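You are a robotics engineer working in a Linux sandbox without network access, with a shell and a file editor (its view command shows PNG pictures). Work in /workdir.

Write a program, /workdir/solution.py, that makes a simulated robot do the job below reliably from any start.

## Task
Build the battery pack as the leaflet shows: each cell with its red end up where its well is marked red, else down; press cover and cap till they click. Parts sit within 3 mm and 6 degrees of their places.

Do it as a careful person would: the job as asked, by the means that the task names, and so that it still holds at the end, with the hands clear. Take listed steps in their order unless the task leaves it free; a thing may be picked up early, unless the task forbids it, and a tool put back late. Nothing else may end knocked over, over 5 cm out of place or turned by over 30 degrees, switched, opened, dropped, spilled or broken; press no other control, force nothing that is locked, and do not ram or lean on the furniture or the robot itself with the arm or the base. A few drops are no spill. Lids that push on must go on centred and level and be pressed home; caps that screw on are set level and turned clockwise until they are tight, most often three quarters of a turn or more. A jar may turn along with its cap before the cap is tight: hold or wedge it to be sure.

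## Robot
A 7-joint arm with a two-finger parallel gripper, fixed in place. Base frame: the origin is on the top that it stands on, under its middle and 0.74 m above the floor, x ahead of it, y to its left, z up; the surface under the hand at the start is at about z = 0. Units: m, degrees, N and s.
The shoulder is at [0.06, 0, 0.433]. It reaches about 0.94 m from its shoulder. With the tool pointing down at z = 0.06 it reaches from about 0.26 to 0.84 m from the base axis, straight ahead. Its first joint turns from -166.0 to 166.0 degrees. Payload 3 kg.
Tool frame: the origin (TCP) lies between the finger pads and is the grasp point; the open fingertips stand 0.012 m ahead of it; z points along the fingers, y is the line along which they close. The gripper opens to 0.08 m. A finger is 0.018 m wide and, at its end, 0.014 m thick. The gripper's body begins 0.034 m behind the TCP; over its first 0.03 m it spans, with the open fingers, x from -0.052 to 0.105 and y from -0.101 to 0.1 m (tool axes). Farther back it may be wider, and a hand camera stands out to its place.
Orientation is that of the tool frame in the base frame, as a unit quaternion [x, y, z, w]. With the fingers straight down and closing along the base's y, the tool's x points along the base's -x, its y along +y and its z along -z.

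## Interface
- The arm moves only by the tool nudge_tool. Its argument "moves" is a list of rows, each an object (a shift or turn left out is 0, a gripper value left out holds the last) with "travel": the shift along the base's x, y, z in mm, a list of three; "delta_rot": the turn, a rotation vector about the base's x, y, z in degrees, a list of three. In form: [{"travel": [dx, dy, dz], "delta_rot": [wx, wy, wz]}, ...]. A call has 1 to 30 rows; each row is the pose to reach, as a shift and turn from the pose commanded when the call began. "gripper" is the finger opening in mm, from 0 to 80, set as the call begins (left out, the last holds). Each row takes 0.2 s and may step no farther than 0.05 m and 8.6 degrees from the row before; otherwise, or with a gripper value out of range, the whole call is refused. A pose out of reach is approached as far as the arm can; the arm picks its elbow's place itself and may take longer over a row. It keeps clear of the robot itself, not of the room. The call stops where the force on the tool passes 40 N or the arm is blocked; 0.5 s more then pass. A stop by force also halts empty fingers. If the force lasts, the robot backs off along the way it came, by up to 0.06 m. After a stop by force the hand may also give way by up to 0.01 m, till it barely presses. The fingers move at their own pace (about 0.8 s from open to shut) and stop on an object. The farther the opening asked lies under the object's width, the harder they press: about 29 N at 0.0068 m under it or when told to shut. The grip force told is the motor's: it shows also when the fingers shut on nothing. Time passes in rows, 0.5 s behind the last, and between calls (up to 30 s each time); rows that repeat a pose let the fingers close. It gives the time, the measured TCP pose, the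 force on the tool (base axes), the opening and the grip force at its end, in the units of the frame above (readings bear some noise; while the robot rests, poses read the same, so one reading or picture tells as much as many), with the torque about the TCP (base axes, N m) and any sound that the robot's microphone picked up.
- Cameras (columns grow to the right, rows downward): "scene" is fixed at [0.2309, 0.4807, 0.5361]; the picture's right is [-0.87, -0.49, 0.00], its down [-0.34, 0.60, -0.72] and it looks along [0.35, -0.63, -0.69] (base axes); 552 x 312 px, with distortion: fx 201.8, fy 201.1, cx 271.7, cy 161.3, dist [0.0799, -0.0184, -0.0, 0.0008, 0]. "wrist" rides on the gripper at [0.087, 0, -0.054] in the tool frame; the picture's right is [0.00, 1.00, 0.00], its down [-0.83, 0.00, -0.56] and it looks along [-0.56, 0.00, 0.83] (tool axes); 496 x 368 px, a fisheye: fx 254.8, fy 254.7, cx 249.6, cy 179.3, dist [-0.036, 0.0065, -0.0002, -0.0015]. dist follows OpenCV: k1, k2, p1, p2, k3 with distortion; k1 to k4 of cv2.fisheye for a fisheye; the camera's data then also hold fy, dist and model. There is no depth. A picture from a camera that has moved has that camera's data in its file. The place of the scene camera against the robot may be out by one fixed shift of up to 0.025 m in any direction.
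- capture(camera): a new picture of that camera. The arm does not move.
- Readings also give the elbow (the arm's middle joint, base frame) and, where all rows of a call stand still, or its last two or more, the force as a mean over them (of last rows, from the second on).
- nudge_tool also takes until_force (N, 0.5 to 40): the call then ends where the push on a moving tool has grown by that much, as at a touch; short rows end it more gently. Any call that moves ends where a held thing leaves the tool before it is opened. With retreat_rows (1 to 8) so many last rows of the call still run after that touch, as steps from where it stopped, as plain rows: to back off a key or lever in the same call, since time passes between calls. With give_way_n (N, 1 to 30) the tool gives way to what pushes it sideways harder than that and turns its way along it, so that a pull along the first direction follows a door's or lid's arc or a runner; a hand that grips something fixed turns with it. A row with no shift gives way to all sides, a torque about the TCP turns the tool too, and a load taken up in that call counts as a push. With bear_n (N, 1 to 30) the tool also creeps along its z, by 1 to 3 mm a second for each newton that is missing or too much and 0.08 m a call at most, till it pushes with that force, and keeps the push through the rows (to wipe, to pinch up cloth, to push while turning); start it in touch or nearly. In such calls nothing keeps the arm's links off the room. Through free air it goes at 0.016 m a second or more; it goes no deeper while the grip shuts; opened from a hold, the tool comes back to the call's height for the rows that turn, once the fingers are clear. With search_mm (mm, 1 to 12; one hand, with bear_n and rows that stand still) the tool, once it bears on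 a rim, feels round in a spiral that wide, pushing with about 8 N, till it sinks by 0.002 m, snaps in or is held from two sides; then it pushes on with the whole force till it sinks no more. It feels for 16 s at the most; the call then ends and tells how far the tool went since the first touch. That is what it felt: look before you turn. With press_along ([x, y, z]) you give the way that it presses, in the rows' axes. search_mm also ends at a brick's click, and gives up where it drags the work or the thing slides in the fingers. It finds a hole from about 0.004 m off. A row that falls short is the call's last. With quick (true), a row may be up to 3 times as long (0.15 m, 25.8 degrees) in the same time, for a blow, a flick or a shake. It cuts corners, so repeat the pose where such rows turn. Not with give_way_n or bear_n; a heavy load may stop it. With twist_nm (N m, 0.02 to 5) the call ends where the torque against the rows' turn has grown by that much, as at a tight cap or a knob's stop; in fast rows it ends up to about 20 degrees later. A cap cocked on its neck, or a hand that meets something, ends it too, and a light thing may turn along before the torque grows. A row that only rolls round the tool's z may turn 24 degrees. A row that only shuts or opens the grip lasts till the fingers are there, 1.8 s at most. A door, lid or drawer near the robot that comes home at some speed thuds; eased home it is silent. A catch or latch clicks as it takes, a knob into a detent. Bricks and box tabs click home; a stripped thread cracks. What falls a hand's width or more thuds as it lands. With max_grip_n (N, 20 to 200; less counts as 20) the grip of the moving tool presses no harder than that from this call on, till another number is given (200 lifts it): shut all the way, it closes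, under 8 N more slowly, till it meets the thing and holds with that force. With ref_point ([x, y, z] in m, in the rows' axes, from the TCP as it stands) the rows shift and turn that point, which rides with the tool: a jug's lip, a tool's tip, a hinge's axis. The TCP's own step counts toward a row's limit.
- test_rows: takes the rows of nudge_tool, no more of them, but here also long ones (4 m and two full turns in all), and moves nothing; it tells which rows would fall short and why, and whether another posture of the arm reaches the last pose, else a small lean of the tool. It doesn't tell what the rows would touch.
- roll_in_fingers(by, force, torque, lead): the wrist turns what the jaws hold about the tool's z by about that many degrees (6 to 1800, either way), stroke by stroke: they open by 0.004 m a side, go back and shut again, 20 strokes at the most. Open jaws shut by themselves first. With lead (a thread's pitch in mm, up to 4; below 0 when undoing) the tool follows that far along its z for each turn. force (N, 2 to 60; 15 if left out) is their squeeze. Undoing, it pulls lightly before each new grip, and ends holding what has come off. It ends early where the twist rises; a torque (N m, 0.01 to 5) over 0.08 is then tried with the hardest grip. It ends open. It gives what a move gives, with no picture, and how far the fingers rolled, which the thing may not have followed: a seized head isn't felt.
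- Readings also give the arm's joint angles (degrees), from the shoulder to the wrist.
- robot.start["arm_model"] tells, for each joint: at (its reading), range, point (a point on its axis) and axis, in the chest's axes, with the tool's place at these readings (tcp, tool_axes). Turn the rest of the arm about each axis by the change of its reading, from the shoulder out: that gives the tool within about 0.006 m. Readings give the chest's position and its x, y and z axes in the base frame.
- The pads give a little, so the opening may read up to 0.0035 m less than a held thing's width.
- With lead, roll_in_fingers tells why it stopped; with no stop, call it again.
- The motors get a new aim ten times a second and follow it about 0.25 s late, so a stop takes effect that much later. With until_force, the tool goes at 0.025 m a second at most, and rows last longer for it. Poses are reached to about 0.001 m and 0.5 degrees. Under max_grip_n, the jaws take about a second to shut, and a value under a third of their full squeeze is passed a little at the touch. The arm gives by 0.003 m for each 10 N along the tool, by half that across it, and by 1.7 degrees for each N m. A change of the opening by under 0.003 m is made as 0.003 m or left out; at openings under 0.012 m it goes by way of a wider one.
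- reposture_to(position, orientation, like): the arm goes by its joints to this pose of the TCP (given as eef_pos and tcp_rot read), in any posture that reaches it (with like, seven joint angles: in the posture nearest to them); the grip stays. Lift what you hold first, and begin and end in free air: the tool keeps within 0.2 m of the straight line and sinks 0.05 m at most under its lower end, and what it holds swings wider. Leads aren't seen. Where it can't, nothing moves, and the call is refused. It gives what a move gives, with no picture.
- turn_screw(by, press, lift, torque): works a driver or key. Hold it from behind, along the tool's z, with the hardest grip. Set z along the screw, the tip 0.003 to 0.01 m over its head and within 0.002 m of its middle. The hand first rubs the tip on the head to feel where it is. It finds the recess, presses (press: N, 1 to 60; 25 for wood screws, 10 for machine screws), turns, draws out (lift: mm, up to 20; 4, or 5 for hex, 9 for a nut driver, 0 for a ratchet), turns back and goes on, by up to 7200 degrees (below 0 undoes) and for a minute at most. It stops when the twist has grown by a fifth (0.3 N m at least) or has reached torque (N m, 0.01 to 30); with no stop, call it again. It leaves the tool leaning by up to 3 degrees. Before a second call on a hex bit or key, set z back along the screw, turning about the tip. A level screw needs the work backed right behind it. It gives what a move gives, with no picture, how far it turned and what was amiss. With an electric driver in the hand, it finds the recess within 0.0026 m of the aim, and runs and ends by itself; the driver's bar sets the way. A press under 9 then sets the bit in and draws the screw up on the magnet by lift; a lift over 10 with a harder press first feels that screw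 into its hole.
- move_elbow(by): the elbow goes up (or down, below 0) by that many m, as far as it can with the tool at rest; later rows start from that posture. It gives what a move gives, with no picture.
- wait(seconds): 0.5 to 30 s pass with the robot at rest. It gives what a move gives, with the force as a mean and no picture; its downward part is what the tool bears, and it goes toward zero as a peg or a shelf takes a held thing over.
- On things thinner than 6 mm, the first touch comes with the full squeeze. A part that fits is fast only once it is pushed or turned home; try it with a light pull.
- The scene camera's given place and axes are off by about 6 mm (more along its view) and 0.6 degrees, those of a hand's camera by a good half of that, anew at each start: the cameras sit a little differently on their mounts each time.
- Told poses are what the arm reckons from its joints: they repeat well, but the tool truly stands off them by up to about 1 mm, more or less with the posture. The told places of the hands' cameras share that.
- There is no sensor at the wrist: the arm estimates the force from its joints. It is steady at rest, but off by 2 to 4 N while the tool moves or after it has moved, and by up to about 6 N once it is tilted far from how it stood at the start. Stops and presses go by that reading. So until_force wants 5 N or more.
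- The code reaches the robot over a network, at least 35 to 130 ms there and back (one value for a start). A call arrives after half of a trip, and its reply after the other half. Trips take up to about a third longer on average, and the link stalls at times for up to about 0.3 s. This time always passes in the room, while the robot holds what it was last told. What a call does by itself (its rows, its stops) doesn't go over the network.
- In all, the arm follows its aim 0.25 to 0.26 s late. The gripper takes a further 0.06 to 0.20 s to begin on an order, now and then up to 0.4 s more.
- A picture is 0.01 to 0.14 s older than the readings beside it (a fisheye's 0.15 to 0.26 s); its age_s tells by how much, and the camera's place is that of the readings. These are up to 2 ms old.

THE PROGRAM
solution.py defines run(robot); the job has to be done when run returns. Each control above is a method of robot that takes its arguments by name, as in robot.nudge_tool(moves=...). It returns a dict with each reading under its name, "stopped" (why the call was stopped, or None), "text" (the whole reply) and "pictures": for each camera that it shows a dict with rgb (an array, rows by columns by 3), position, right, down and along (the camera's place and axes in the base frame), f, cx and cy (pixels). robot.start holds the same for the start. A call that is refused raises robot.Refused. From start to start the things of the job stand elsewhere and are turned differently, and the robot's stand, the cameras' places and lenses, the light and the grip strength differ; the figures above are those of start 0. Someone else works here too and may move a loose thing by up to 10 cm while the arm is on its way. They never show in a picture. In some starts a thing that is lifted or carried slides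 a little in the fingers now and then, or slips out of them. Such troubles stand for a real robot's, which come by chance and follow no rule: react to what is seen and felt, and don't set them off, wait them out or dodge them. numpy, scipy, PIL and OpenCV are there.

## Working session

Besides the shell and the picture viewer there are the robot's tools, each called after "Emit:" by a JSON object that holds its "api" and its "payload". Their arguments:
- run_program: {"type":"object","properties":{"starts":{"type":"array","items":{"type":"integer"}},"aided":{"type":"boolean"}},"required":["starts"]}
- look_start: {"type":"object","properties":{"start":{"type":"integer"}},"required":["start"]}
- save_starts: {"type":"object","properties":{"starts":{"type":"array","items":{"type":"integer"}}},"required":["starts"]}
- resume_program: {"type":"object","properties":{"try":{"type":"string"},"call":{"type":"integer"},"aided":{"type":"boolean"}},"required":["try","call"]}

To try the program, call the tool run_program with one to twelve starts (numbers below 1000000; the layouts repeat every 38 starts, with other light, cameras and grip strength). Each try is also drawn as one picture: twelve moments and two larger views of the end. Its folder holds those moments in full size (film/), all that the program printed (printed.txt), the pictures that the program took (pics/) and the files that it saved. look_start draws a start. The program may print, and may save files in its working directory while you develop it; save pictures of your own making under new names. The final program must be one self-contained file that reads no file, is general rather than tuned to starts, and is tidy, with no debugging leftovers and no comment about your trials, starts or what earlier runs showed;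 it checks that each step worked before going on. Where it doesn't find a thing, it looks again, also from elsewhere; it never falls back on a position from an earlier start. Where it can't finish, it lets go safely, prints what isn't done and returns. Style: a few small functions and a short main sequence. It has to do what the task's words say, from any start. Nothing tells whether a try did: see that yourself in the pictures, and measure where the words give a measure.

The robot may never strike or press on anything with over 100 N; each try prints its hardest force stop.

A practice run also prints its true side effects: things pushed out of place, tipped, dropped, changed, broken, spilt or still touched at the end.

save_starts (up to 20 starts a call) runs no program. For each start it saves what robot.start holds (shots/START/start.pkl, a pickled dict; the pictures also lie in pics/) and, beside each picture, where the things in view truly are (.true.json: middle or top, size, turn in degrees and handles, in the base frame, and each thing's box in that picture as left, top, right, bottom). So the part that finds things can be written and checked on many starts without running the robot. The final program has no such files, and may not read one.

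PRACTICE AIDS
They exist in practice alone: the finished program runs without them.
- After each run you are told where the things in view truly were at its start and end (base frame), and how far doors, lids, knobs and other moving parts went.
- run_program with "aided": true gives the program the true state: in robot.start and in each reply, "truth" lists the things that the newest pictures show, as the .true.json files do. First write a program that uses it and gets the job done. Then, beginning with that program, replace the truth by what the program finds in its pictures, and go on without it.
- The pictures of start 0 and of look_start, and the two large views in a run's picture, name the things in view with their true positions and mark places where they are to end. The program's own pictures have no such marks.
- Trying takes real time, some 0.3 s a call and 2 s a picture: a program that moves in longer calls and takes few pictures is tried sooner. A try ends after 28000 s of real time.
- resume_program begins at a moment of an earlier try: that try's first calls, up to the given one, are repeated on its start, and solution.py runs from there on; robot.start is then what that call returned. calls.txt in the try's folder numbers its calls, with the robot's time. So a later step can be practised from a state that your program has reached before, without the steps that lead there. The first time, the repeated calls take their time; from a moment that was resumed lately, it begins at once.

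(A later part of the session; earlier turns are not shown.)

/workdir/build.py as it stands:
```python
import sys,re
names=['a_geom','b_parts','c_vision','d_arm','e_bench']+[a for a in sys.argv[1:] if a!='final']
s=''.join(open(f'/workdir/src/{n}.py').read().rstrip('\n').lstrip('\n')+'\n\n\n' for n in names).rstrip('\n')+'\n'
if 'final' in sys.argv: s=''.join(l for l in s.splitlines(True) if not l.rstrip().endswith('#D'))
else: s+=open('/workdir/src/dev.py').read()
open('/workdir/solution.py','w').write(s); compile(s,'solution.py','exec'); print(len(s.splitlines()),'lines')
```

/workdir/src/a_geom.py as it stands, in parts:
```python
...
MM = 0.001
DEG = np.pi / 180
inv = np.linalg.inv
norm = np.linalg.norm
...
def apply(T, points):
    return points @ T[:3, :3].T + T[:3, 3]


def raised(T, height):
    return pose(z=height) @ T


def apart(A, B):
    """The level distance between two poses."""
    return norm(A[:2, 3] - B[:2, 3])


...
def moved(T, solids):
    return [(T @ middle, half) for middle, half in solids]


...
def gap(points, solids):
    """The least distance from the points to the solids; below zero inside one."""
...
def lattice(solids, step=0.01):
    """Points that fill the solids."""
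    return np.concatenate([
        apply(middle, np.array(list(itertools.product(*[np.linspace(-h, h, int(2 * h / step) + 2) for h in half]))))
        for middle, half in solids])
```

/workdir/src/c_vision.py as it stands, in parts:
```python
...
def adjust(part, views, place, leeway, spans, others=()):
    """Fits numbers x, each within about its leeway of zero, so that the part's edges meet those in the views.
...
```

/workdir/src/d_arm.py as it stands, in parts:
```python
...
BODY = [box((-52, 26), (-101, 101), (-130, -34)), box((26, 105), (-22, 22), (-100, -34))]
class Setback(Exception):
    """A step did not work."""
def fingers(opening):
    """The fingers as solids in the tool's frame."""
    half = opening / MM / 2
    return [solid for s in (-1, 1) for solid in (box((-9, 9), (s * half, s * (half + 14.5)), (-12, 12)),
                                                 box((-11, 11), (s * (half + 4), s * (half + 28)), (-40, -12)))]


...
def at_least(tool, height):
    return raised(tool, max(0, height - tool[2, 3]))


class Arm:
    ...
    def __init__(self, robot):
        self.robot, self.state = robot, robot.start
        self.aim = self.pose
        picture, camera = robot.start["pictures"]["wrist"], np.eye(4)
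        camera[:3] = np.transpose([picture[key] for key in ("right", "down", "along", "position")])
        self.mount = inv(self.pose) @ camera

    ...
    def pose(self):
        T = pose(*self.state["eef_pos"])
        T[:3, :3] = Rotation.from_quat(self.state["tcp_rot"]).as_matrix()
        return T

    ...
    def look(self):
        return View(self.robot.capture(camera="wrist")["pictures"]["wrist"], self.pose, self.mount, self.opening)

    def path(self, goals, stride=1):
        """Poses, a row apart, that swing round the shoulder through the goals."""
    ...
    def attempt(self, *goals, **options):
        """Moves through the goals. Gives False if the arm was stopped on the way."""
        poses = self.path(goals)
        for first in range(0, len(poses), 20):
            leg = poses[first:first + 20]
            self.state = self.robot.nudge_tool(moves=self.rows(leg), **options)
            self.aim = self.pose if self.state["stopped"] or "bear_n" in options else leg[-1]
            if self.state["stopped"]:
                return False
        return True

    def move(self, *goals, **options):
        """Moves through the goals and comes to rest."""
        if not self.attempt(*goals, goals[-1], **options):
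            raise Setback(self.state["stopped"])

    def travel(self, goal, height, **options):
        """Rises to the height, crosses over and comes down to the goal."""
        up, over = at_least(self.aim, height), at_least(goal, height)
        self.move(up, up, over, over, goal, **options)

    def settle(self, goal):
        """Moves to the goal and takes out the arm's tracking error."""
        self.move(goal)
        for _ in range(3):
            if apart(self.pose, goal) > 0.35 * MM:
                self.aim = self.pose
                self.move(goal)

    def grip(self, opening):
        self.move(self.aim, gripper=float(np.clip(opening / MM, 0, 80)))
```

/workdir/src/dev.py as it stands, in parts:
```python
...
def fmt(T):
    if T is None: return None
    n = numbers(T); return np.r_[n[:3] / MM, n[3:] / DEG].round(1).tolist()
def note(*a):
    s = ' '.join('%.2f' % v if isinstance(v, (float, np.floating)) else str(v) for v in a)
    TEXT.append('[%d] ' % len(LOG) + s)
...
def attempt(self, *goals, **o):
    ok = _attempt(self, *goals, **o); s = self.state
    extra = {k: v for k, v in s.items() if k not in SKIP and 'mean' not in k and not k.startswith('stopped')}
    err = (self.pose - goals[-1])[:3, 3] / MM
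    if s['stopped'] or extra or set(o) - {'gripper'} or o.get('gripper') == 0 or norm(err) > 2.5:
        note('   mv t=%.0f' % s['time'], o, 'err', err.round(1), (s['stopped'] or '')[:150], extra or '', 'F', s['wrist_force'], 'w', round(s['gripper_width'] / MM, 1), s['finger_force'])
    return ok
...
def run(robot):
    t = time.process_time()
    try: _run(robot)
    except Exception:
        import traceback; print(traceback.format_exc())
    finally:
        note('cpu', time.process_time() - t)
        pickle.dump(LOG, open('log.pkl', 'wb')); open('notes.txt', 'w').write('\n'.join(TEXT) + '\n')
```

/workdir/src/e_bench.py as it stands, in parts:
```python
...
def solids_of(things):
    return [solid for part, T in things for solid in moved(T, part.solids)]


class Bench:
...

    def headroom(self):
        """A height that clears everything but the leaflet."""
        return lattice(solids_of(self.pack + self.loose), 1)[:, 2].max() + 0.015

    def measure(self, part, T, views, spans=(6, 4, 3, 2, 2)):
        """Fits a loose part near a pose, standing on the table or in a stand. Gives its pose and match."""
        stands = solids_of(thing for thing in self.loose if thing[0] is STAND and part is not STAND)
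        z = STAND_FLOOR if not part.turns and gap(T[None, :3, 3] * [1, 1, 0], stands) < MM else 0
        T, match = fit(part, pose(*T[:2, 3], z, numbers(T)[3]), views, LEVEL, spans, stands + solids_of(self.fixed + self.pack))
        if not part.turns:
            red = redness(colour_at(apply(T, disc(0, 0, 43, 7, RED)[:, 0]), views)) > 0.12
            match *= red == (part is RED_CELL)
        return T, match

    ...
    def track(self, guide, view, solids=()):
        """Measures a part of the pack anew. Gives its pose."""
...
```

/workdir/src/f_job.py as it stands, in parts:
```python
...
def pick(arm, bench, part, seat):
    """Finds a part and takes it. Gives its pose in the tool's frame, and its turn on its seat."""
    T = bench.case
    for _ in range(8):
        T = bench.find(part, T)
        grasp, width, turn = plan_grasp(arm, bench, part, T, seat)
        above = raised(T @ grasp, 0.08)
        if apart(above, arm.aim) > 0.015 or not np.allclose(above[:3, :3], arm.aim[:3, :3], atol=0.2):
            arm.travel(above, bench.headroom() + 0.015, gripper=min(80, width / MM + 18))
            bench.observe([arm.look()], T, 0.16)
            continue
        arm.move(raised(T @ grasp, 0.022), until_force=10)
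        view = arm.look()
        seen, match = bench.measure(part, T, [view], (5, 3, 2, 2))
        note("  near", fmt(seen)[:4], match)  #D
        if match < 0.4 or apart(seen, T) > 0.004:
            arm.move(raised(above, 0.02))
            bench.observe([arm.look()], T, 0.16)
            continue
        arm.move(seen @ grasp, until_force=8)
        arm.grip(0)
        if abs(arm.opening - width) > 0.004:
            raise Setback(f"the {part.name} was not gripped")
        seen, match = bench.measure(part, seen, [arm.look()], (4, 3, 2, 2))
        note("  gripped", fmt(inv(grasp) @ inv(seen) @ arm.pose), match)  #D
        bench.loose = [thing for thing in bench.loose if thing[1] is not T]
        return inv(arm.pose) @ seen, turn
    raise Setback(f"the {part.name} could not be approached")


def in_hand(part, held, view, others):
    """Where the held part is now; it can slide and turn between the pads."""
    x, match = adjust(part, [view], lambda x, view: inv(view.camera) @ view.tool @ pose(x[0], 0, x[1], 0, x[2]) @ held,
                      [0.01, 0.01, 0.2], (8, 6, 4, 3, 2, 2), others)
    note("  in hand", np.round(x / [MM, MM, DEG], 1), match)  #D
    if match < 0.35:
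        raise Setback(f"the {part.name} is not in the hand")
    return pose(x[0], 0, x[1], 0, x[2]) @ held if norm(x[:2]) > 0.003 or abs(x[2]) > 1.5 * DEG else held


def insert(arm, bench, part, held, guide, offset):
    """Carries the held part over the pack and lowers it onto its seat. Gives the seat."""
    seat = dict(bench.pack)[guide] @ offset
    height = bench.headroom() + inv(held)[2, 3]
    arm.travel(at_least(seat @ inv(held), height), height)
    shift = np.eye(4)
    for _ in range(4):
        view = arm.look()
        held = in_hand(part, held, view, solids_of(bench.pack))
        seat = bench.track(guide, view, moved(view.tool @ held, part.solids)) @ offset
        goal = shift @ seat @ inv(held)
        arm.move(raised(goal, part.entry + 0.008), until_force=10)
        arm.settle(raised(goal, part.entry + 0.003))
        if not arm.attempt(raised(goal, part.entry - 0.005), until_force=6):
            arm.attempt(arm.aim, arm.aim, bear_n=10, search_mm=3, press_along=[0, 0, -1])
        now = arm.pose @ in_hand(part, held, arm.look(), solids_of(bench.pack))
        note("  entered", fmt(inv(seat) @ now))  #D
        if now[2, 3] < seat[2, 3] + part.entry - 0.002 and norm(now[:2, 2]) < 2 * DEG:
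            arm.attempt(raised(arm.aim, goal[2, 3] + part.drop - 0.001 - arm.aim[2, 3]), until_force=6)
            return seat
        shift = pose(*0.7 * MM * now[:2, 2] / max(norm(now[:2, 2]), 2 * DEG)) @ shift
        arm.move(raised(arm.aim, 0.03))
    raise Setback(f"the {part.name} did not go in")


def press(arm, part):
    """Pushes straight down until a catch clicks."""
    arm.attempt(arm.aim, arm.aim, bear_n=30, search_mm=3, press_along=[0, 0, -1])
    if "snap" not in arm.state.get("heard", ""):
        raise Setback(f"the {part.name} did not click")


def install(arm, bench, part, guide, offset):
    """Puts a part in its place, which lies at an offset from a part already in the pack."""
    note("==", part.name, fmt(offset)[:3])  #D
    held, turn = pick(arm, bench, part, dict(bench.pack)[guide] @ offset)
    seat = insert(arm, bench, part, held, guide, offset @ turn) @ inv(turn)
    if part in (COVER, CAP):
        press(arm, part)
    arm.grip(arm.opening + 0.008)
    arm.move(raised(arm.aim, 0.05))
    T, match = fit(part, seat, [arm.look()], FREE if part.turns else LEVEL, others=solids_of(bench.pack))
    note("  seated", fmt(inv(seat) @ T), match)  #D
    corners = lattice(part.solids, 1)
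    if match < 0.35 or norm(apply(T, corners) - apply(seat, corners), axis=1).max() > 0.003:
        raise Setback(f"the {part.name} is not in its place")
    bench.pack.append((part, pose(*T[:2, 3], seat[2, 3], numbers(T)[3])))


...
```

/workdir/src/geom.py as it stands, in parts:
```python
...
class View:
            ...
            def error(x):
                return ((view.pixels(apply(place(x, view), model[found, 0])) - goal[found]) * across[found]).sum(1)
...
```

Emit:
{"api": "run_program", "payload": {"starts": [0,4], "aided": true}}

```text
start 0: the program ran to its end; ended at 130 s after 111 calls; force stops 0; side effects: bp spacer is still touched; picture: runs/010_start0/film.png
truly, at the start (base frame, m): cell spacer middle [0.26, 0.076, 0.026], turned 151.0 degrees; battery cell middle [0.209, 0.213, 0.027], turned 178.0 degrees; battery cell middle [0.211, 0.267, 0.027], turned 178.0 degrees; battery cell middle [0.302, 0.41, 0.022], turned -150.0 degrees; battery cell middle [0.263, 0.21, 0.027], turned 178.0 degrees; battery cell middle [0.531, 0.103, 0.027], turned 178.0 degrees; battery cell middle [0.658, 0.228, 0.022], turned 109.0 degrees; battery cell middle [0.533, 0.157, 0.027], turned 178.0 degrees; battery cell middle [0.538, 0.397, 0.022], turned -161.0 degrees; link board middle [0.302, 0.338, 0.023], turned -6.0 degrees; battery cover middle [0.64, 0.42, 0.036], turned -93.0 degrees; terminal cap middle [0.411, 0.143, 0.008], turned 35.0 degrees; cell stand middle [0.559, 0.129, 0.009], turned -2.0 degrees; battery case middle [0.413, 0.25, 0.021], turned 0.0 degrees
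truly, at the end (base frame, m): cell spacer middle [0.411, 0.249, 0.058], turned 0.0 degrees; battery cell middle [0.209, 0.213, 0.027], turned 178.0 degrees; battery cell middle [0.211, 0.267, 0.027], turned 178.0 degrees; battery cell middle [0.302, 0.41, 0.022], turned -150.0 degrees; battery cell middle [0.263, 0.21, 0.027], turned 178.0 degrees; battery cell middle [0.531, 0.103, 0.027], turned 178.0 degrees; battery cell middle [0.658, 0.228, 0.022], turned 109.0 degrees; battery cell middle [0.533, 0.157, 0.027], turned 178.0 degrees; battery cell middle [0.538, 0.397, 0.022], turned -161.0 degrees; link board middle [0.302, 0.338, 0.023], turned -6.0 degrees; battery cover middle [0.64, 0.42, 0.036], turned -93.0 degrees; terminal cap middle [0.411, 0.143, 0.008], turned 35.0 degrees; battery case middle [0.413, 0.249, 0.021], turned 0.0 degrees; cell stand middle [0.237, 0.239, 0.009], turned -2.0 degrees; cell stand middle [0.559, 0.129, 0.009], turned -2.0 degrees; battery pack leaflet middle [0.354, 0.579, 0.133], turned 0.0 degrees
Traceback (most recent call last):
  File "solution.py", line 784, in run
    try: _run(robot)
         ~~~~^^^^^^^
  File "solution.py", line 742, in run
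    arm.move(raised(arm.aim, -.008), until_force=6); arm.attempt(raised(arm.aim, -.015), until_force=6)
    ~~~~~~~~^^^^^^^^^^^^^^^^^^^^^^^^^^^^^^^^^^^^^^^
  File "solution.py", line 422, in move
    raise Setback(self.state["stopped"])
<run_path>.Setback: stopped in row 2: the force on the tool changed by as much as was asked; the commanded pose now lies on the row's line, as far along as the tool got

start 4: the program ran to its end; ended at 196 s after 196 calls; force stops 0; side effects: bp spacer is still touched; picture: runs/010_start4/film.png
truly, at the start (base frame, m): cell spacer middle [0.422, 0.009, 0.026], turned 64.0 degrees; battery cell middle [0.305, 0.046, 0.022], turned -167.0 degrees; battery cell middle [0.251, 0.185, 0.027], turned 165.0 degrees; battery cell middle [0.46, 0.233, 0.022], turned 180.0 degrees; battery cell middle [0.289, 0.119, 0.027], turned 165.0 degrees; battery cell middle [0.609, 0.089, 0.027], turned -173.0 degrees; battery cell middle [0.548, -0.006, 0.022], turned -112.0 degrees; battery cell middle [0.602, 0.142, 0.027], turned -173.0 degrees; battery cell middle [0.728, 0.079, 0.022], turned -13.0 degrees; link board middle [0.353, 0.289, 0.023], turned 112.0 degrees; battery cover middle [0.614, 0.272, 0.036], turned -135.0 degrees; terminal cap middle [0.14, 0.306, 0.008], turned -160.0 degrees; battery case middle [0.463, 0.15, 0.021], turned 0.0 degrees; cell stand middle [0.632, 0.119, 0.009], turned 7.0 degrees; cell stand middle [0.27, 0.152, 0.009], turned -15.0 degrees
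truly, at the end (base frame, m): cell spacer middle [0.461, 0.15, 0.062], turned 0.0 degrees; battery cell middle [0.305, 0.046, 0.022], turned -167.0 degrees; battery cell middle [0.251, 0.185, 0.027], turned 165.0 degrees; battery cell middle [0.46, 0.233, 0.022], turned 180.0 degrees; battery cell middle [0.289, 0.119, 0.027], turned 165.0 degrees; battery cell middle [0.609, 0.089, 0.027], turned -173.0 degrees; battery cell middle [0.548, -0.006, 0.022], turned -112.0 degrees; battery cell middle [0.602, 0.142, 0.027], turned -173.0 degrees; battery cell middle [0.728, 0.079, 0.022], turned -13.0 degrees; link board middle [0.353, 0.289, 0.023], turned 112.0 degrees; battery cover middle [0.614, 0.272, 0.036], turned -135.0 degrees; terminal cap middle [0.14, 0.306, 0.008], turned -160.0 degrees; battery case middle [0.463, 0.151, 0.021], turned 0.0 degrees; cell stand middle [0.632, 0.119, 0.009], turned 7.0 degrees; cell stand middle [0.27, 0.152, 0.009], turned -15.0 degrees; battery pack leaflet middle [0.433, 0.477, 0.133], turned 1.0 degrees
```

```bash
cd /workdir; for s in 0 4; do grep -h "TRIAL\|seated\|pin \|lifted\|calib\|gripped" runs/010_start$s/notes.txt | cut -c1-200; echo; done
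```

```text
[9] calib [-3.9, 1.7, 2.8, -0.0, -0.3, -0.2] [410.4, 250.7, 0.0, 0.1, 0.0, 0.0] 0.81
[12]   gripped [0.3, -0.4, -0.1, 0.0, 0.1, -0.2] 0.68
[13] TRIAL 0 -1.20 False [-0.2, -0.8] [0.3, -1.3, 17.7, 0.2] [17.7, 0.2, -0.1, 0.1] ([1.2, -0.4, -0.3], [0.05, 0.03, 0.14])
[14] TRIAL 0 -0.80 False [0.8, -0.4] [1.4, -0.6, 17.8, 0.2] [17.8, 0.2, 0.1, 0.1] ([0.1, 0.4, -1.7], [-0.1, 0.0, 0.16])
[15] TRIAL 0 -0.40 False [0.1, -0.7] [-0.2, -0.8, 16.7, 0.2] [16.7, 0.2, -0.1, -0.3] ([-0.9, 0.2, -0.5], [0.04, -0.25, 0.04])
[16] TRIAL 0 0 True [-0.7, -0.1] [-0.3, 0.4, 14.0, 0.2] [14.0, 0.2, 0.2, 0.1] ([0.0, -0.1, -0.7], [0.03, -0.11, 0.0])
[17] TRIAL 0 0.40 True [0.1, 0.6] [0.1, 1.1, 13.7, 0.2] [13.7, 0.2, 0.2, 0.1] ([-0.1, 0.0, -0.8], [-0.06, -0.15, -0.01])
[18] TRIAL 0 0.80 False [0.3, 1.2] [0.6, 1.2, 17.7, 0.2] [17.7, 0.2, 0.2, 0.1] ([0.6, 0.1, -0.6], [0.0, 0.11, 0.06])
[19] TRIAL 0 1.20 False [-0.3, 1.4] [-0.1, 1.8, 17.8, 0.2] [17.8, 0.2, 0.2, 0.1] ([-0.5, 0.3, -1.0], [-0.01, -0.18, 0.15])
[20] TRIAL 0 1.60 False [0.2, 0.8] [0.8, 1.8, 17.5, -0.4] [17.5, -0.4, 0.3, 0.1] ([1.1, 0.6, -0.7], [0.03, -0.01, 0.02])
[21] TRIAL -0.40 0.30 False [-0.0, 0.5] [-0.9, -0.7, 16.6, -0.3] [16.6, -0.3, -0.1, -0.5] ([1.3, 0.3, -2.7], [0.01, 0.11, 0.02])
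[22] TRIAL 0.40 0.30 True [0.1, 0.2] [0.3, 0.1, 13.2, 0.3] [13.2, 0.3, 0.2, 0.1] ([1.4, 0.8, -1.7], [-0.16, 0.01, 0.03])
[23] TRIAL -0.80 0.30 False [-0.5, 0.4] [-1.4, 0.3, 16.5, -0.3] [16.5, -0.3, -0.1, -0.5] ([-0.1, 0.8, -2.0], [0.02, -0.19, 0.07])
[24] TRIAL 0.80 0.30 False [0.6, 1.0] [0.3, 1.2, 17.7, -0.3] [17.7, -0.3, -0.3, 0.2] ([0.2, 1.0, -2.2], [0.03, 0.02, 0.17])
[25] TRIAL 0.40 0.30 True [0.4, 0.5] [0.7, 0.9, 13.4, -0.3] [13.4, -0.3, 0.3, 0.1] ([-1.5, 0.7, -1.4], [0.08, -0.39, -0.06])

[9] calib [-0.5, -1.8, 2.6, 0.8, 0.1, -0.0] [460.1, 149.6, 0.0, -0.1, 0.0, 0.0] 0.79
[12]   gripped [-0.1, 0.1, 0.0, -0.2, 0.1, -0.2] 0.81
[13] TRIAL 0 -1.20 False [-0.2, -1.2] [-0.1, -1.5, 17.7, 0.2] [17.7, 0.2, -0.0, -0.1] ([-0.5, -2.0, -0.9], [0.36, -0.22, -0.08])
[14] TRIAL 0 -0.80 True [-0.6, -0.7] [0.1, -0.7, 13.8, 0.2] [13.8, 0.2, -0.0, 0.1] ([-1.8, -1.2, -1.9], [0.26, -0.34, 0.11])
[15] TRIAL 0 -0.40 True [-0.3, -0.3] [0.1, -0.3, 13.4, -0.4] [13.4, -0.4, -0.0, -0.3] ([-2.1, -0.7, -3.0], [0.07, -0.54, -0.1])
[16] TRIAL 0 0 True [-0.2, -0.1] [0.8, 0.0, 13.7, -0.3] [13.7, -0.3, -0.0, -0.3] ([-1.8, -1.2, -3.3], [0.09, -0.44, 0.19])
[17] TRIAL 0 0.40 False [0.1, 0.1] [0.3, 1.4, 17.5, -0.3] [17.5, -0.3, -0.0, -0.2] ([-2.4, -1.9, -1.1], [0.3, -0.55, 0.0])
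[18] TRIAL 0 0.80 False [0.7, 0.8] [0.3, 1.3, 17.8, -0.1] [17.8, -0.1, 0.1, 0.2] ([-0.2, -0.8, 0.9], [0.17, -0.25, 0.03])
[19] TRIAL 0 1.20 False [0.0, 1.0] [0.4, 0.9, 17.8, 0.2] [17.8, 0.2, -0.1, -0.2] ([-0.7, -0.2, -2.7], [0.24, -0.34, 0.0])
[20] TRIAL 0 1.60 False [0.6, 1.5] [-0.0, 1.7, 17.4, -0.1] [17.4, -0.1, 0.1, 0.2] ([-3.0, -0.6, -2.1], [0.35, -0.49, -0.05])
[21] TRIAL -0.40 0.30 False [-0.3, -0.1] [-0.7, -0.1, 16.9, -0.1] [16.9, -0.1, 0.2, 0.0] ([-1.0, -2.0, -0.6], [0.25, -0.36, -0.1])
[22] TRIAL 0.40 0.30 True [0.6, 0.7] [0.1, 0.0, 13.9, 0.3] [13.9, 0.3, -0.2, 0.0] ([-1.9, -0.3, -2.1], [0.2, -0.4, 0.18])
[23] TRIAL -0.80 0.30 False [-0.8, 0.2] [-1.0, -0.3, 16.9, 0.3] [16.9, 0.3, -0.0, 0.1] ([-1.0, -1.2, -0.3], [0.24, -0.28, 0.01])
[24] TRIAL 0.80 0.30 False [1.3, -0.0] [1.2, -0.8, 17.9, -0.0] [17.9, -0.0, -0.0, -0.3] ([-1.6, 0.6, 0.4], [-0.04, -0.27, 0.0])
[25] TRIAL 0.40 0.30 True [0.3, 0.4] [0.7, 0.6, 14.1, -0.0] [14.1, -0.0, 0.2, 0.2] ([-2.4, 0.3, -1.4], [0.24, -0.34, 0.0])
[26] seated [1.1, 0.1, -0.2, 0.1, -0.1, -0.1] 0.94
[27] pin gripped [1.4, -1.1, -0.0, 0.0, 0.0, -0.0] 0.84
[28] lifted [-0.1, 0.7, -0.5, 0.2, 0.1, 0.2] 0.87
[29] TRIAL 0 -1.20 True [0.6, -0.5] [0.2, -1.0, 13.2, 0.0] [13.2, 0.0, 0.0, -0.0] ([-2.8, 0.4, -0.8], [-0.18, -0.54, 0.22])
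[30] TRIAL 0 -0.80 True [0.2, -0.7] [0.4, -0.8, 13.4, 0.0] [13.4, 0.0, 0.0, -0.0] ([-3.0, -0.1, -1.0], [0.16, -0.51, 0.07])
[31] TRIAL 0 -0.40 True [0.2, -0.2] [0.1, -0.4, 12.8, 0.1] [12.8, 0.1, 0.0, 0.0] ([-1.0, 1.1, -0.8], [0.18, -0.22, 0.11])
[32] TRIAL 0 0 True [0.0, -0.2] [-0.2, 0.7, 12.9, 0.0] [12.9, 0.0, 0.0, -0.0] ([-1.2, 0.0, -1.4], [0.22, -0.48, 0.02])
[33] TRIAL 0 0.40 True [0.1, 0.2] [0.7, 0.5, 14.1, 0.1] [14.1, 0.1, -0.2, 0.0] ([0.1, 0.5, -1.7], [0.15, -0.15, 0.21])
[34] TRIAL 0 0.80 True [0.0, 0.1] [0.9, 0.5, 14.2, 0.1] [14.2, 0.1, 0.0, 0.0] ([0.5, -1.0, -0.2], [0.26, -0.19, 0.17])
[35] TRIAL 0 1.20 False [0.0, 0.9] [-0.3, 1.1, 17.9, 0.1] [17.9, 0.1, 0.0, 0.0] ([-2.4, -0.3, -1.1], [0.19, -0.44, 0.16])
[36] TRIAL -1.60 0 False [-1.8, 0.5] [-2.0, 0.6, 18.1, 0.0] [18.1, 0.0, 0.0, -0.0] ([-2.3, -0.8, 1.1], [0.32, -0.48, 0.04])
[37] TRIAL -1.20 0 False [-1.9, 0.1] [-2.1, 0.4, 18.1, 0.0] [18.1, 0.0, 0.0, -0.0] ([-1.4, -0.6, -1.1], [0.36, -0.48, -0.01])
[38] TRIAL -0.80 0 False [-1.0, -0.3] [-1.3, -0.0, 17.6, 0.0] [17.6, 0.0, 0.0, -0.0] ([-1.1, 1.1, 1.1], [0.09, -0.38, -0.05])
[39] TRIAL -0.40 0 False [-0.9, 0.3] [-0.9, 0.2, 17.1, 0.0] [17.1, 0.0, 0.0, -0.0] ([-3.0, -1.6, 0.4], [0.35, -0.42, 0.05])
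[40] TRIAL 0.40 0 True [0.0, -0.1] [0.2, -0.2, 13.6, 0.0] [13.6, 0.0, 0.0, -0.0] ([-0.8, -3.4, -1.1], [0.46, -0.33, 0.07])
[41] TRIAL 0.80 0 True [0.8, 0.3] [1.1, 0.3, 13.0, 0.0] [13.0, 0.0, -0.1, 0.1] ([-1.7, -2.5, -1.4], [0.34, -0.51, 0.04])
[42] TRIAL 1.20 0 False [1.6, 0.0] [1.0, 0.0, 17.4, 0.0] [17.4, 0.0, 0.0, -0.0] ([-1.9, -2.4, -1.1], [0.12, -0.26, 0.09])
[43] TRIAL 1.60 0 True [1.7, -0.1] [1.9, -0.3, 14.3, 0.0] [14.3, 0.0, 0.0, -0.0] ([-1.1, -0.9, -1.0], [0.16, -0.35, 0.18])
```

```bash
cd /workdir && python - <<'E'
s=open('src/d_arm.py').read()
i=s.index('    def settle'); j=s.index('    def grip')
s=s[:i]+'''    def home_in(self, goal):
        """Moves to the goal from the measured pose, which takes out the arm's tracking error."""
        self.aim = self.pose
        self.move(goal)

'''+s[j:]
s=s.replace('''        self.aim = self.pose
        picture''','''        self.aim, self.clicks = self.pose, 0
        picture''')
s=s.replace('''            if self.state["stopped"]:
                return False''','''            self.clicks += "snap" in self.state.get("heard", "")
            if self.state["stopped"]:
                return False''')
open('src/d_arm.py','w').write(s)

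s=open('src/e_bench.py').read()
i=s.index('    def headroom'); j=s.index('    def measure')
s=s[:i]+'''    def cross(self, goal, load=(), **options):
        """Takes the hand, with the solids that it holds, over everything to a pose above the goal."""
        points = lattice(BODY + fingers(0.08) + list(load), 0.02)
        top = lattice(solids_of(self.pack + self.loose), 1)[:, 2].max()
        height = top + 0.015 + max(T[2, 3] - apply(T, points)[:, 2].min() for T in (self.arm.aim, goal))
        for height in height + np.arange(0, 0.15, 0.02):
            way = self.arm.path([at_least(self.arm.aim, height), at_least(goal, height)])
            if min(gap(apply(at_least(T, height), points), solids_of(self.fixed)) for T in way) > 0.008:
                break
        self.arm.travel(at_least(goal, height), height, **options)

'''+s[j:]
open('src/e_bench.py','w').write(s)

s=open('src/f_job.py').read()
s=s.replace('''        if apart(above, arm.aim) > 0.015 or not np.allclose(above[:3, :3], arm.aim[:3, :3], atol=0.2):
            arm.travel(above, bench.headroom() + 0.015, gripper=min(80, width / MM + 18))
''','''        if apart(above, arm.aim) > 0.015 or not np.allclose(above[:3, :3], arm.aim[:3, :3], atol=0.2):
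            bench.cross(above, gripper=min(80, width / MM + 18))
''')
i=s.index('def in_hand'); j=s.index('def install')
s=s[:i]+'''def in_hand(part, held, view, others):
    """Where the held part is now: it can slide and turn between the pads."""
    def slid(x):
        return pose(x[0], x[3], x[1], 0, x[2]) @ held

    (_, before), (x, after) = (
        adjust(part, [view], lambda x, view: inv(view.camera) @ view.tool @ slid(x), leeway, spans, others)
        for leeway, spans in (([2e-5, 2e-5, 5e-4, 5e-4], (2, 2)), ([0.01, 0.01, 0.2, 5e-4], (16, 12, 8, 6, 4, 3, 2, 2))))
    note("  in hand", np.round(x / [MM, MM, DEG, MM], 1), before, after, "SLID" if after > before + 0.15 else "")  #D
    if max(before, after) < 0.35:
        raise Setback(f"the {part.name} is not where it was gripped")
    return slid(x) if after > before + 0.15 else held


def enter(arm, bench, part, held, seat):
    """Feels for the way in by light touches, each where it is likeliest after the misses so far.

    Gives whether the part went in, and its pose in the tool's frame."""
    spots = np.mgrid[-3:3.1:0.25, -3:3.1:0.25].reshape(2, -1).T * MM
    odds = np.exp(-(norm(spots, axis=1) / (1.2 * MM)) ** 2)
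    for _ in range(10):
        goal = pose(*spots[odds.argmax()], part.entry) @ seat @ inv(held)
        arm.home_in(raised(goal, 0.0025))
        sank = arm.attempt(raised(goal, -0.005), until_force=6) or arm.pose[2, 3] < goal[2, 3] - 0.003
        note("  peck", spots[odds.argmax()] / MM, ((arm.pose @ held - seat)[:3, 3] / MM).round(1), sank)  #D
        if sank and part.turns:
            held = in_hand(part, held, arm.look(), solids_of(bench.pack))
        if sank and norm((arm.pose @ held)[:2, 2]) < 2 * DEG:
            return True, held
        odds *= 1 - 0.9 * np.exp(-(norm(spots - (arm.pose @ held - seat)[:2, 3], axis=1) / (0.8 * MM)) ** 4)
        if sank:
            arm.move(raised(arm.aim, 0.012))
    return False, held


def insert(arm, bench, part, held, guide, offset):
    """Carries the held part over the pack and lowers it onto its seat. Gives the seat."""
    seat = dict(bench.pack)[guide] @ offset
    for _ in range(3):
        bench.cross(seat @ inv(held), moved(held, part.solids))
        view = arm.look()
        held = in_hand(part, held, view, solids_of(bench.pack))
        seat = bench.track(guide, view, moved(view.tool @ held, part.solids)) @ offset
        arm.move(raised(seat @ inv(held), part.entry + 0.007), until_force=10)
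        entered, held = enter(arm, bench, part, held, seat)
        if entered:
            arm.attempt(raised(arm.aim, (seat @ inv(held) - arm.aim)[2, 3] + part.drop - MM), until_force=6)
            note("  lowered", fmt(inv(seat) @ arm.pose @ held))  #D
            return seat
    raise Setback(f"the {part.name} did not go in")


def press(arm, part, clicks):
    """Pushes straight down until a catch has clicked."""
    if arm.clicks == clicks:
        arm.attempt(arm.aim, arm.aim, bear_n=30, search_mm=3, press_along=[0, 0, -1])
    if arm.clicks == clicks:
        raise Setback(f"the {part.name} did not click")


'''+s[j:]
s=s.replace('''    seat = insert(''','''    clicks = arm.clicks
    seat = insert(''').replace("press(arm, part)\n","press(arm, part, clicks)\n")
open('src/f_job.py','w').write(s)
s=open('src/dev.py').read()
s=s.replace("""    if s['stopped'] or extra or set(o) - {'gripper'} or""","""    why = (s['stopped'] or '').split(': ', 1)[-1].replace("the force on the tool changed by as much as was asked; the commanded pose now lies on the row's line, as far along as the tool got", 'TOUCH')
    if (why and (why != 'TOUCH' or sys._getframe(1).f_code.co_name != 'enter')) or extra or 'bear_n' in o or""").replace("(s['stopped'] or '')[:150]","why[:150]")
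s=s.replace("import traceback; print(traceback.format_exc())","import traceback; note(traceback.format_exc()); print(traceback.format_exc().splitlines()[-1])")
open('src/dev.py','w').write(s)
E
python build.py f_job
```

```text
773 lines
```

Emit:
{"api": "run_program", "payload": {"starts": [0,7,2,3], "aided": true}}

```text
start 0: the program ran to its end; ended at 326 s after 240 calls; force stops 0; side effects: bp cover is still touched; picture: runs/011_start0/film.png
truly, at the start (base frame, m): cell spacer middle [0.26, 0.076, 0.026], turned 151.0 degrees; battery cell middle [0.209, 0.213, 0.027], turned 178.0 degrees; battery cell middle [0.211, 0.267, 0.027], turned 178.0 degrees; battery cell middle [0.302, 0.41, 0.022], turned -150.0 degrees; battery cell middle [0.263, 0.21, 0.027], turned 178.0 degrees; battery cell middle [0.531, 0.103, 0.027], turned 178.0 degrees; battery cell middle [0.658, 0.228, 0.022], turned 109.0 degrees; battery cell middle [0.533, 0.157, 0.027], turned 178.0 degrees; battery cell middle [0.538, 0.397, 0.022], turned -161.0 degrees; link board middle [0.302, 0.338, 0.023], turned -6.0 degrees; battery cover middle [0.64, 0.42, 0.036], turned -93.0 degrees; terminal cap middle [0.411, 0.143, 0.008], turned 35.0 degrees; cell stand middle [0.559, 0.129, 0.009], turned -2.0 degrees; battery case middle [0.413, 0.25, 0.021], turned 0.0 degrees
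truly, at the end (base frame, m): link board middle [0.411, 0.25, 0.08], turned 1.0 degrees; battery cover middle [0.411, 0.249, 0.069], turned 1.0 degrees; terminal cap middle [0.411, 0.143, 0.008], turned 35.0 degrees; battery case middle [0.413, 0.249, 0.021], turned 0.0 degrees; cell stand middle [0.558, 0.129, 0.009], turned -3.0 degrees; cell stand middle [0.237, 0.238, 0.009], turned -2.0 degrees; battery pack leaflet middle [0.354, 0.579, 0.133], turned 0.0 degrees; upper drill shell middle [0.803, 0.27, 0.015], turned 0.0 degrees
<run_path>.Setback: the cover did not click

start 7: the program ran to its end; ended at 311 s after 392 calls; force stops 0; side effects: none; picture: runs/011_start7/film.png
truly, at the start (base frame, m): cell spacer middle [0.579, 0.261, 0.026], turned 136.0 degrees; battery cell middle [0.356, 0.199, 0.022], turned -13.0 degrees; battery cell middle [0.3, 0.095, 0.027], turned 39.0 degrees; battery cell middle [0.487, -0.02, 0.022], turned 37.0 degrees; battery cell middle [0.224, 0.103, 0.027], turned 39.0 degrees; battery cell middle [0.172, -0.089, 0.027], turned 15.0 degrees; battery cell middle [0.097, -0.225, 0.022], turned 36.0 degrees; battery cell middle [0.186, -0.142, 0.027], turned 15.0 degrees; battery cell middle [0.172, -0.246, 0.022], turned 30.0 degrees; link board middle [0.391, -0.124, 0.023], turned 61.0 degrees; battery cover middle [0.244, -0.273, 0.036], turned 51.0 degrees; terminal cap middle [0.611, 0.053, 0.008], turned -120.0 degrees; cell stand middle [0.262, 0.099, 0.009], turned -141.0 degrees; battery case middle [0.309, -0.044, 0.021], turned -135.0 degrees
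truly, at the end (base frame, m): cell spacer middle [0.309, -0.043, 0.04], turned 45.0 degrees; battery cell middle [0.309, -0.025, 0.036], turned -29.0 degrees; battery cell middle [0.224, 0.103, 0.027], turned 39.0 degrees; battery cell middle [0.217, -0.091, 0.022], turned 53.0 degrees; battery cell middle [0.272, -0.061, 0.036], turned 80.0 degrees; battery cell middle [0.309, -0.061, 0.036], turned 104.0 degrees; link board middle [0.391, -0.124, 0.023], turned 61.0 degrees; battery cover middle [0.244, -0.273, 0.036], turned 51.0 degrees; terminal cap middle [0.611, 0.053, 0.008], turned -120.0 degrees; cell stand middle [0.153, -0.122, 0.009], turned -165.0 degrees; battery case middle [0.308, -0.044, 0.021], turned -135.0 degrees; cell stand middle [0.262, 0.099, 0.009], turned -141.0 degrees; upper drill shell middle [0.048, -0.335, 0.015], turned -135.0 degrees; battery pack leaflet middle [0.54, -0.271, 0.133], turned -135.0 degrees
<run_path>.Setback: the white-up cell is not in its place

start 2: the program ran to its end; ended at 326 s after 222 calls; force stops 0; side effects: bp cover is still touched; picture: runs/011_start2/film.png
truly, at the start (base frame, m): cell spacer middle [0.172, 0.322, 0.026], turned 80.0 degrees; battery cell middle [0.409, 0.076, 0.022], turned -147.0 degrees; battery cell middle [0.229, 0.218, 0.027], turned 169.0 degrees; battery cell middle [0.487, 0.101, 0.022], turned 96.0 degrees; battery cell middle [0.271, 0.154, 0.027], turned 169.0 degrees; battery cell middle [0.589, 0.03, 0.027], turned -173.0 degrees; battery cell middle [0.591, 0.231, 0.022], turned -6.0 degrees; battery cell middle [0.583, 0.084, 0.027], turned -173.0 degrees; battery cell middle [0.717, 0.179, 0.022], turned 98.0 degrees; link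 board middle [0.497, 0.351, 0.023], turned -159.0 degrees; battery cover middle [0.664, 0.328, 0.036], turned -48.0 degrees; terminal cap middle [0.34, 0.292, 0.008], turned 165.0 degrees; cell stand middle [0.613, 0.06, 0.009], turned 7.0 degrees; battery case middle [0.463, 0.2, 0.021], turned 0.0 degrees; cell stand middle [0.25, 0.186, 0.009], turned -11.0 degrees
truly, at the end (base frame, m): link board middle [0.462, 0.199, 0.08], turned -1.0 degrees; battery cover middle [0.462, 0.199, 0.069], turned -1.0 degrees; terminal cap middle [0.34, 0.292, 0.008], turned 165.0 degrees; battery case middle [0.463, 0.199, 0.021], turned 0.0 degrees; cell stand middle [0.611, 0.06, 0.009], turned 7.0 degrees; cell stand middle [0.25, 0.186, 0.009], turned -12.0 degrees; battery pack leaflet middle [0.473, 0.524, 0.133], turned -1.0 degrees; upper drill shell middle [0.853, 0.22, 0.015], turned 0.0 degrees
<run_path>.Setback: the cover did not click

start 3: the program ran to its end; ended at 349 s after 231 calls; force stops 0; side effects: bp cover is still touched; picture: runs/011_start3/film.png
truly, at the start (base frame, m): cell spacer middle [0.23, -0.162, 0.026], turned 92.0 degrees; battery cell middle [0.13, -0.245, 0.022], turned -112.0 degrees; battery cell middle [0.072, -0.255, 0.027], turned 88.0 degrees; battery cell middle [0.263, -0.322, 0.022], turned 14.0 degrees; battery cell middle [0.016, -0.307, 0.027], turned 88.0 degrees; battery cell middle [0.147, -0.526, 0.027], turned 117.0 degrees; battery cell middle [0.024, -0.465, 0.022], turned -59.0 degrees; battery cell middle [0.195, -0.502, 0.027], turned 117.0 degrees; battery cell middle [0.055, -0.521, 0.022], turned 159.0 degrees; link board middle [0.328, -0.447, 0.023], turned -106.0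 degrees; battery cover middle [0.384, -0.587, 0.036], turned -39.0 degrees; terminal cap middle [0.354, -0.06, 0.008], turned 37.0 degrees; cell stand middle [0.183, -0.538, 0.009], turned -63.0 degrees; cell stand middle [0.044, -0.281, 0.009], turned -92.0 degrees; battery case middle [0.2, -0.363, 0.021], turned -90.0 degrees
truly, at the end (base frame, m): link board middle [0.199, -0.361, 0.08], turned -90.0 degrees; battery cover middle [0.199, -0.361, 0.069], turned -90.0 degrees; terminal cap middle [0.354, -0.06, 0.008], turned 37.0 degrees; battery case middle [0.199, -0.363, 0.021], turned -90.0 degrees; cell stand middle [0.183, -0.538, 0.009], turned -63.0 degrees; cell stand middle [0.044, -0.28, 0.009], turned -92.0 degrees; battery pack leaflet middle [0.512, -0.286, 0.133], turned -91.0 degrees; upper drill shell middle [0.221, -0.753, 0.015], turned -90.0 degrees
<run_path>.Setback: the cover did not click
```

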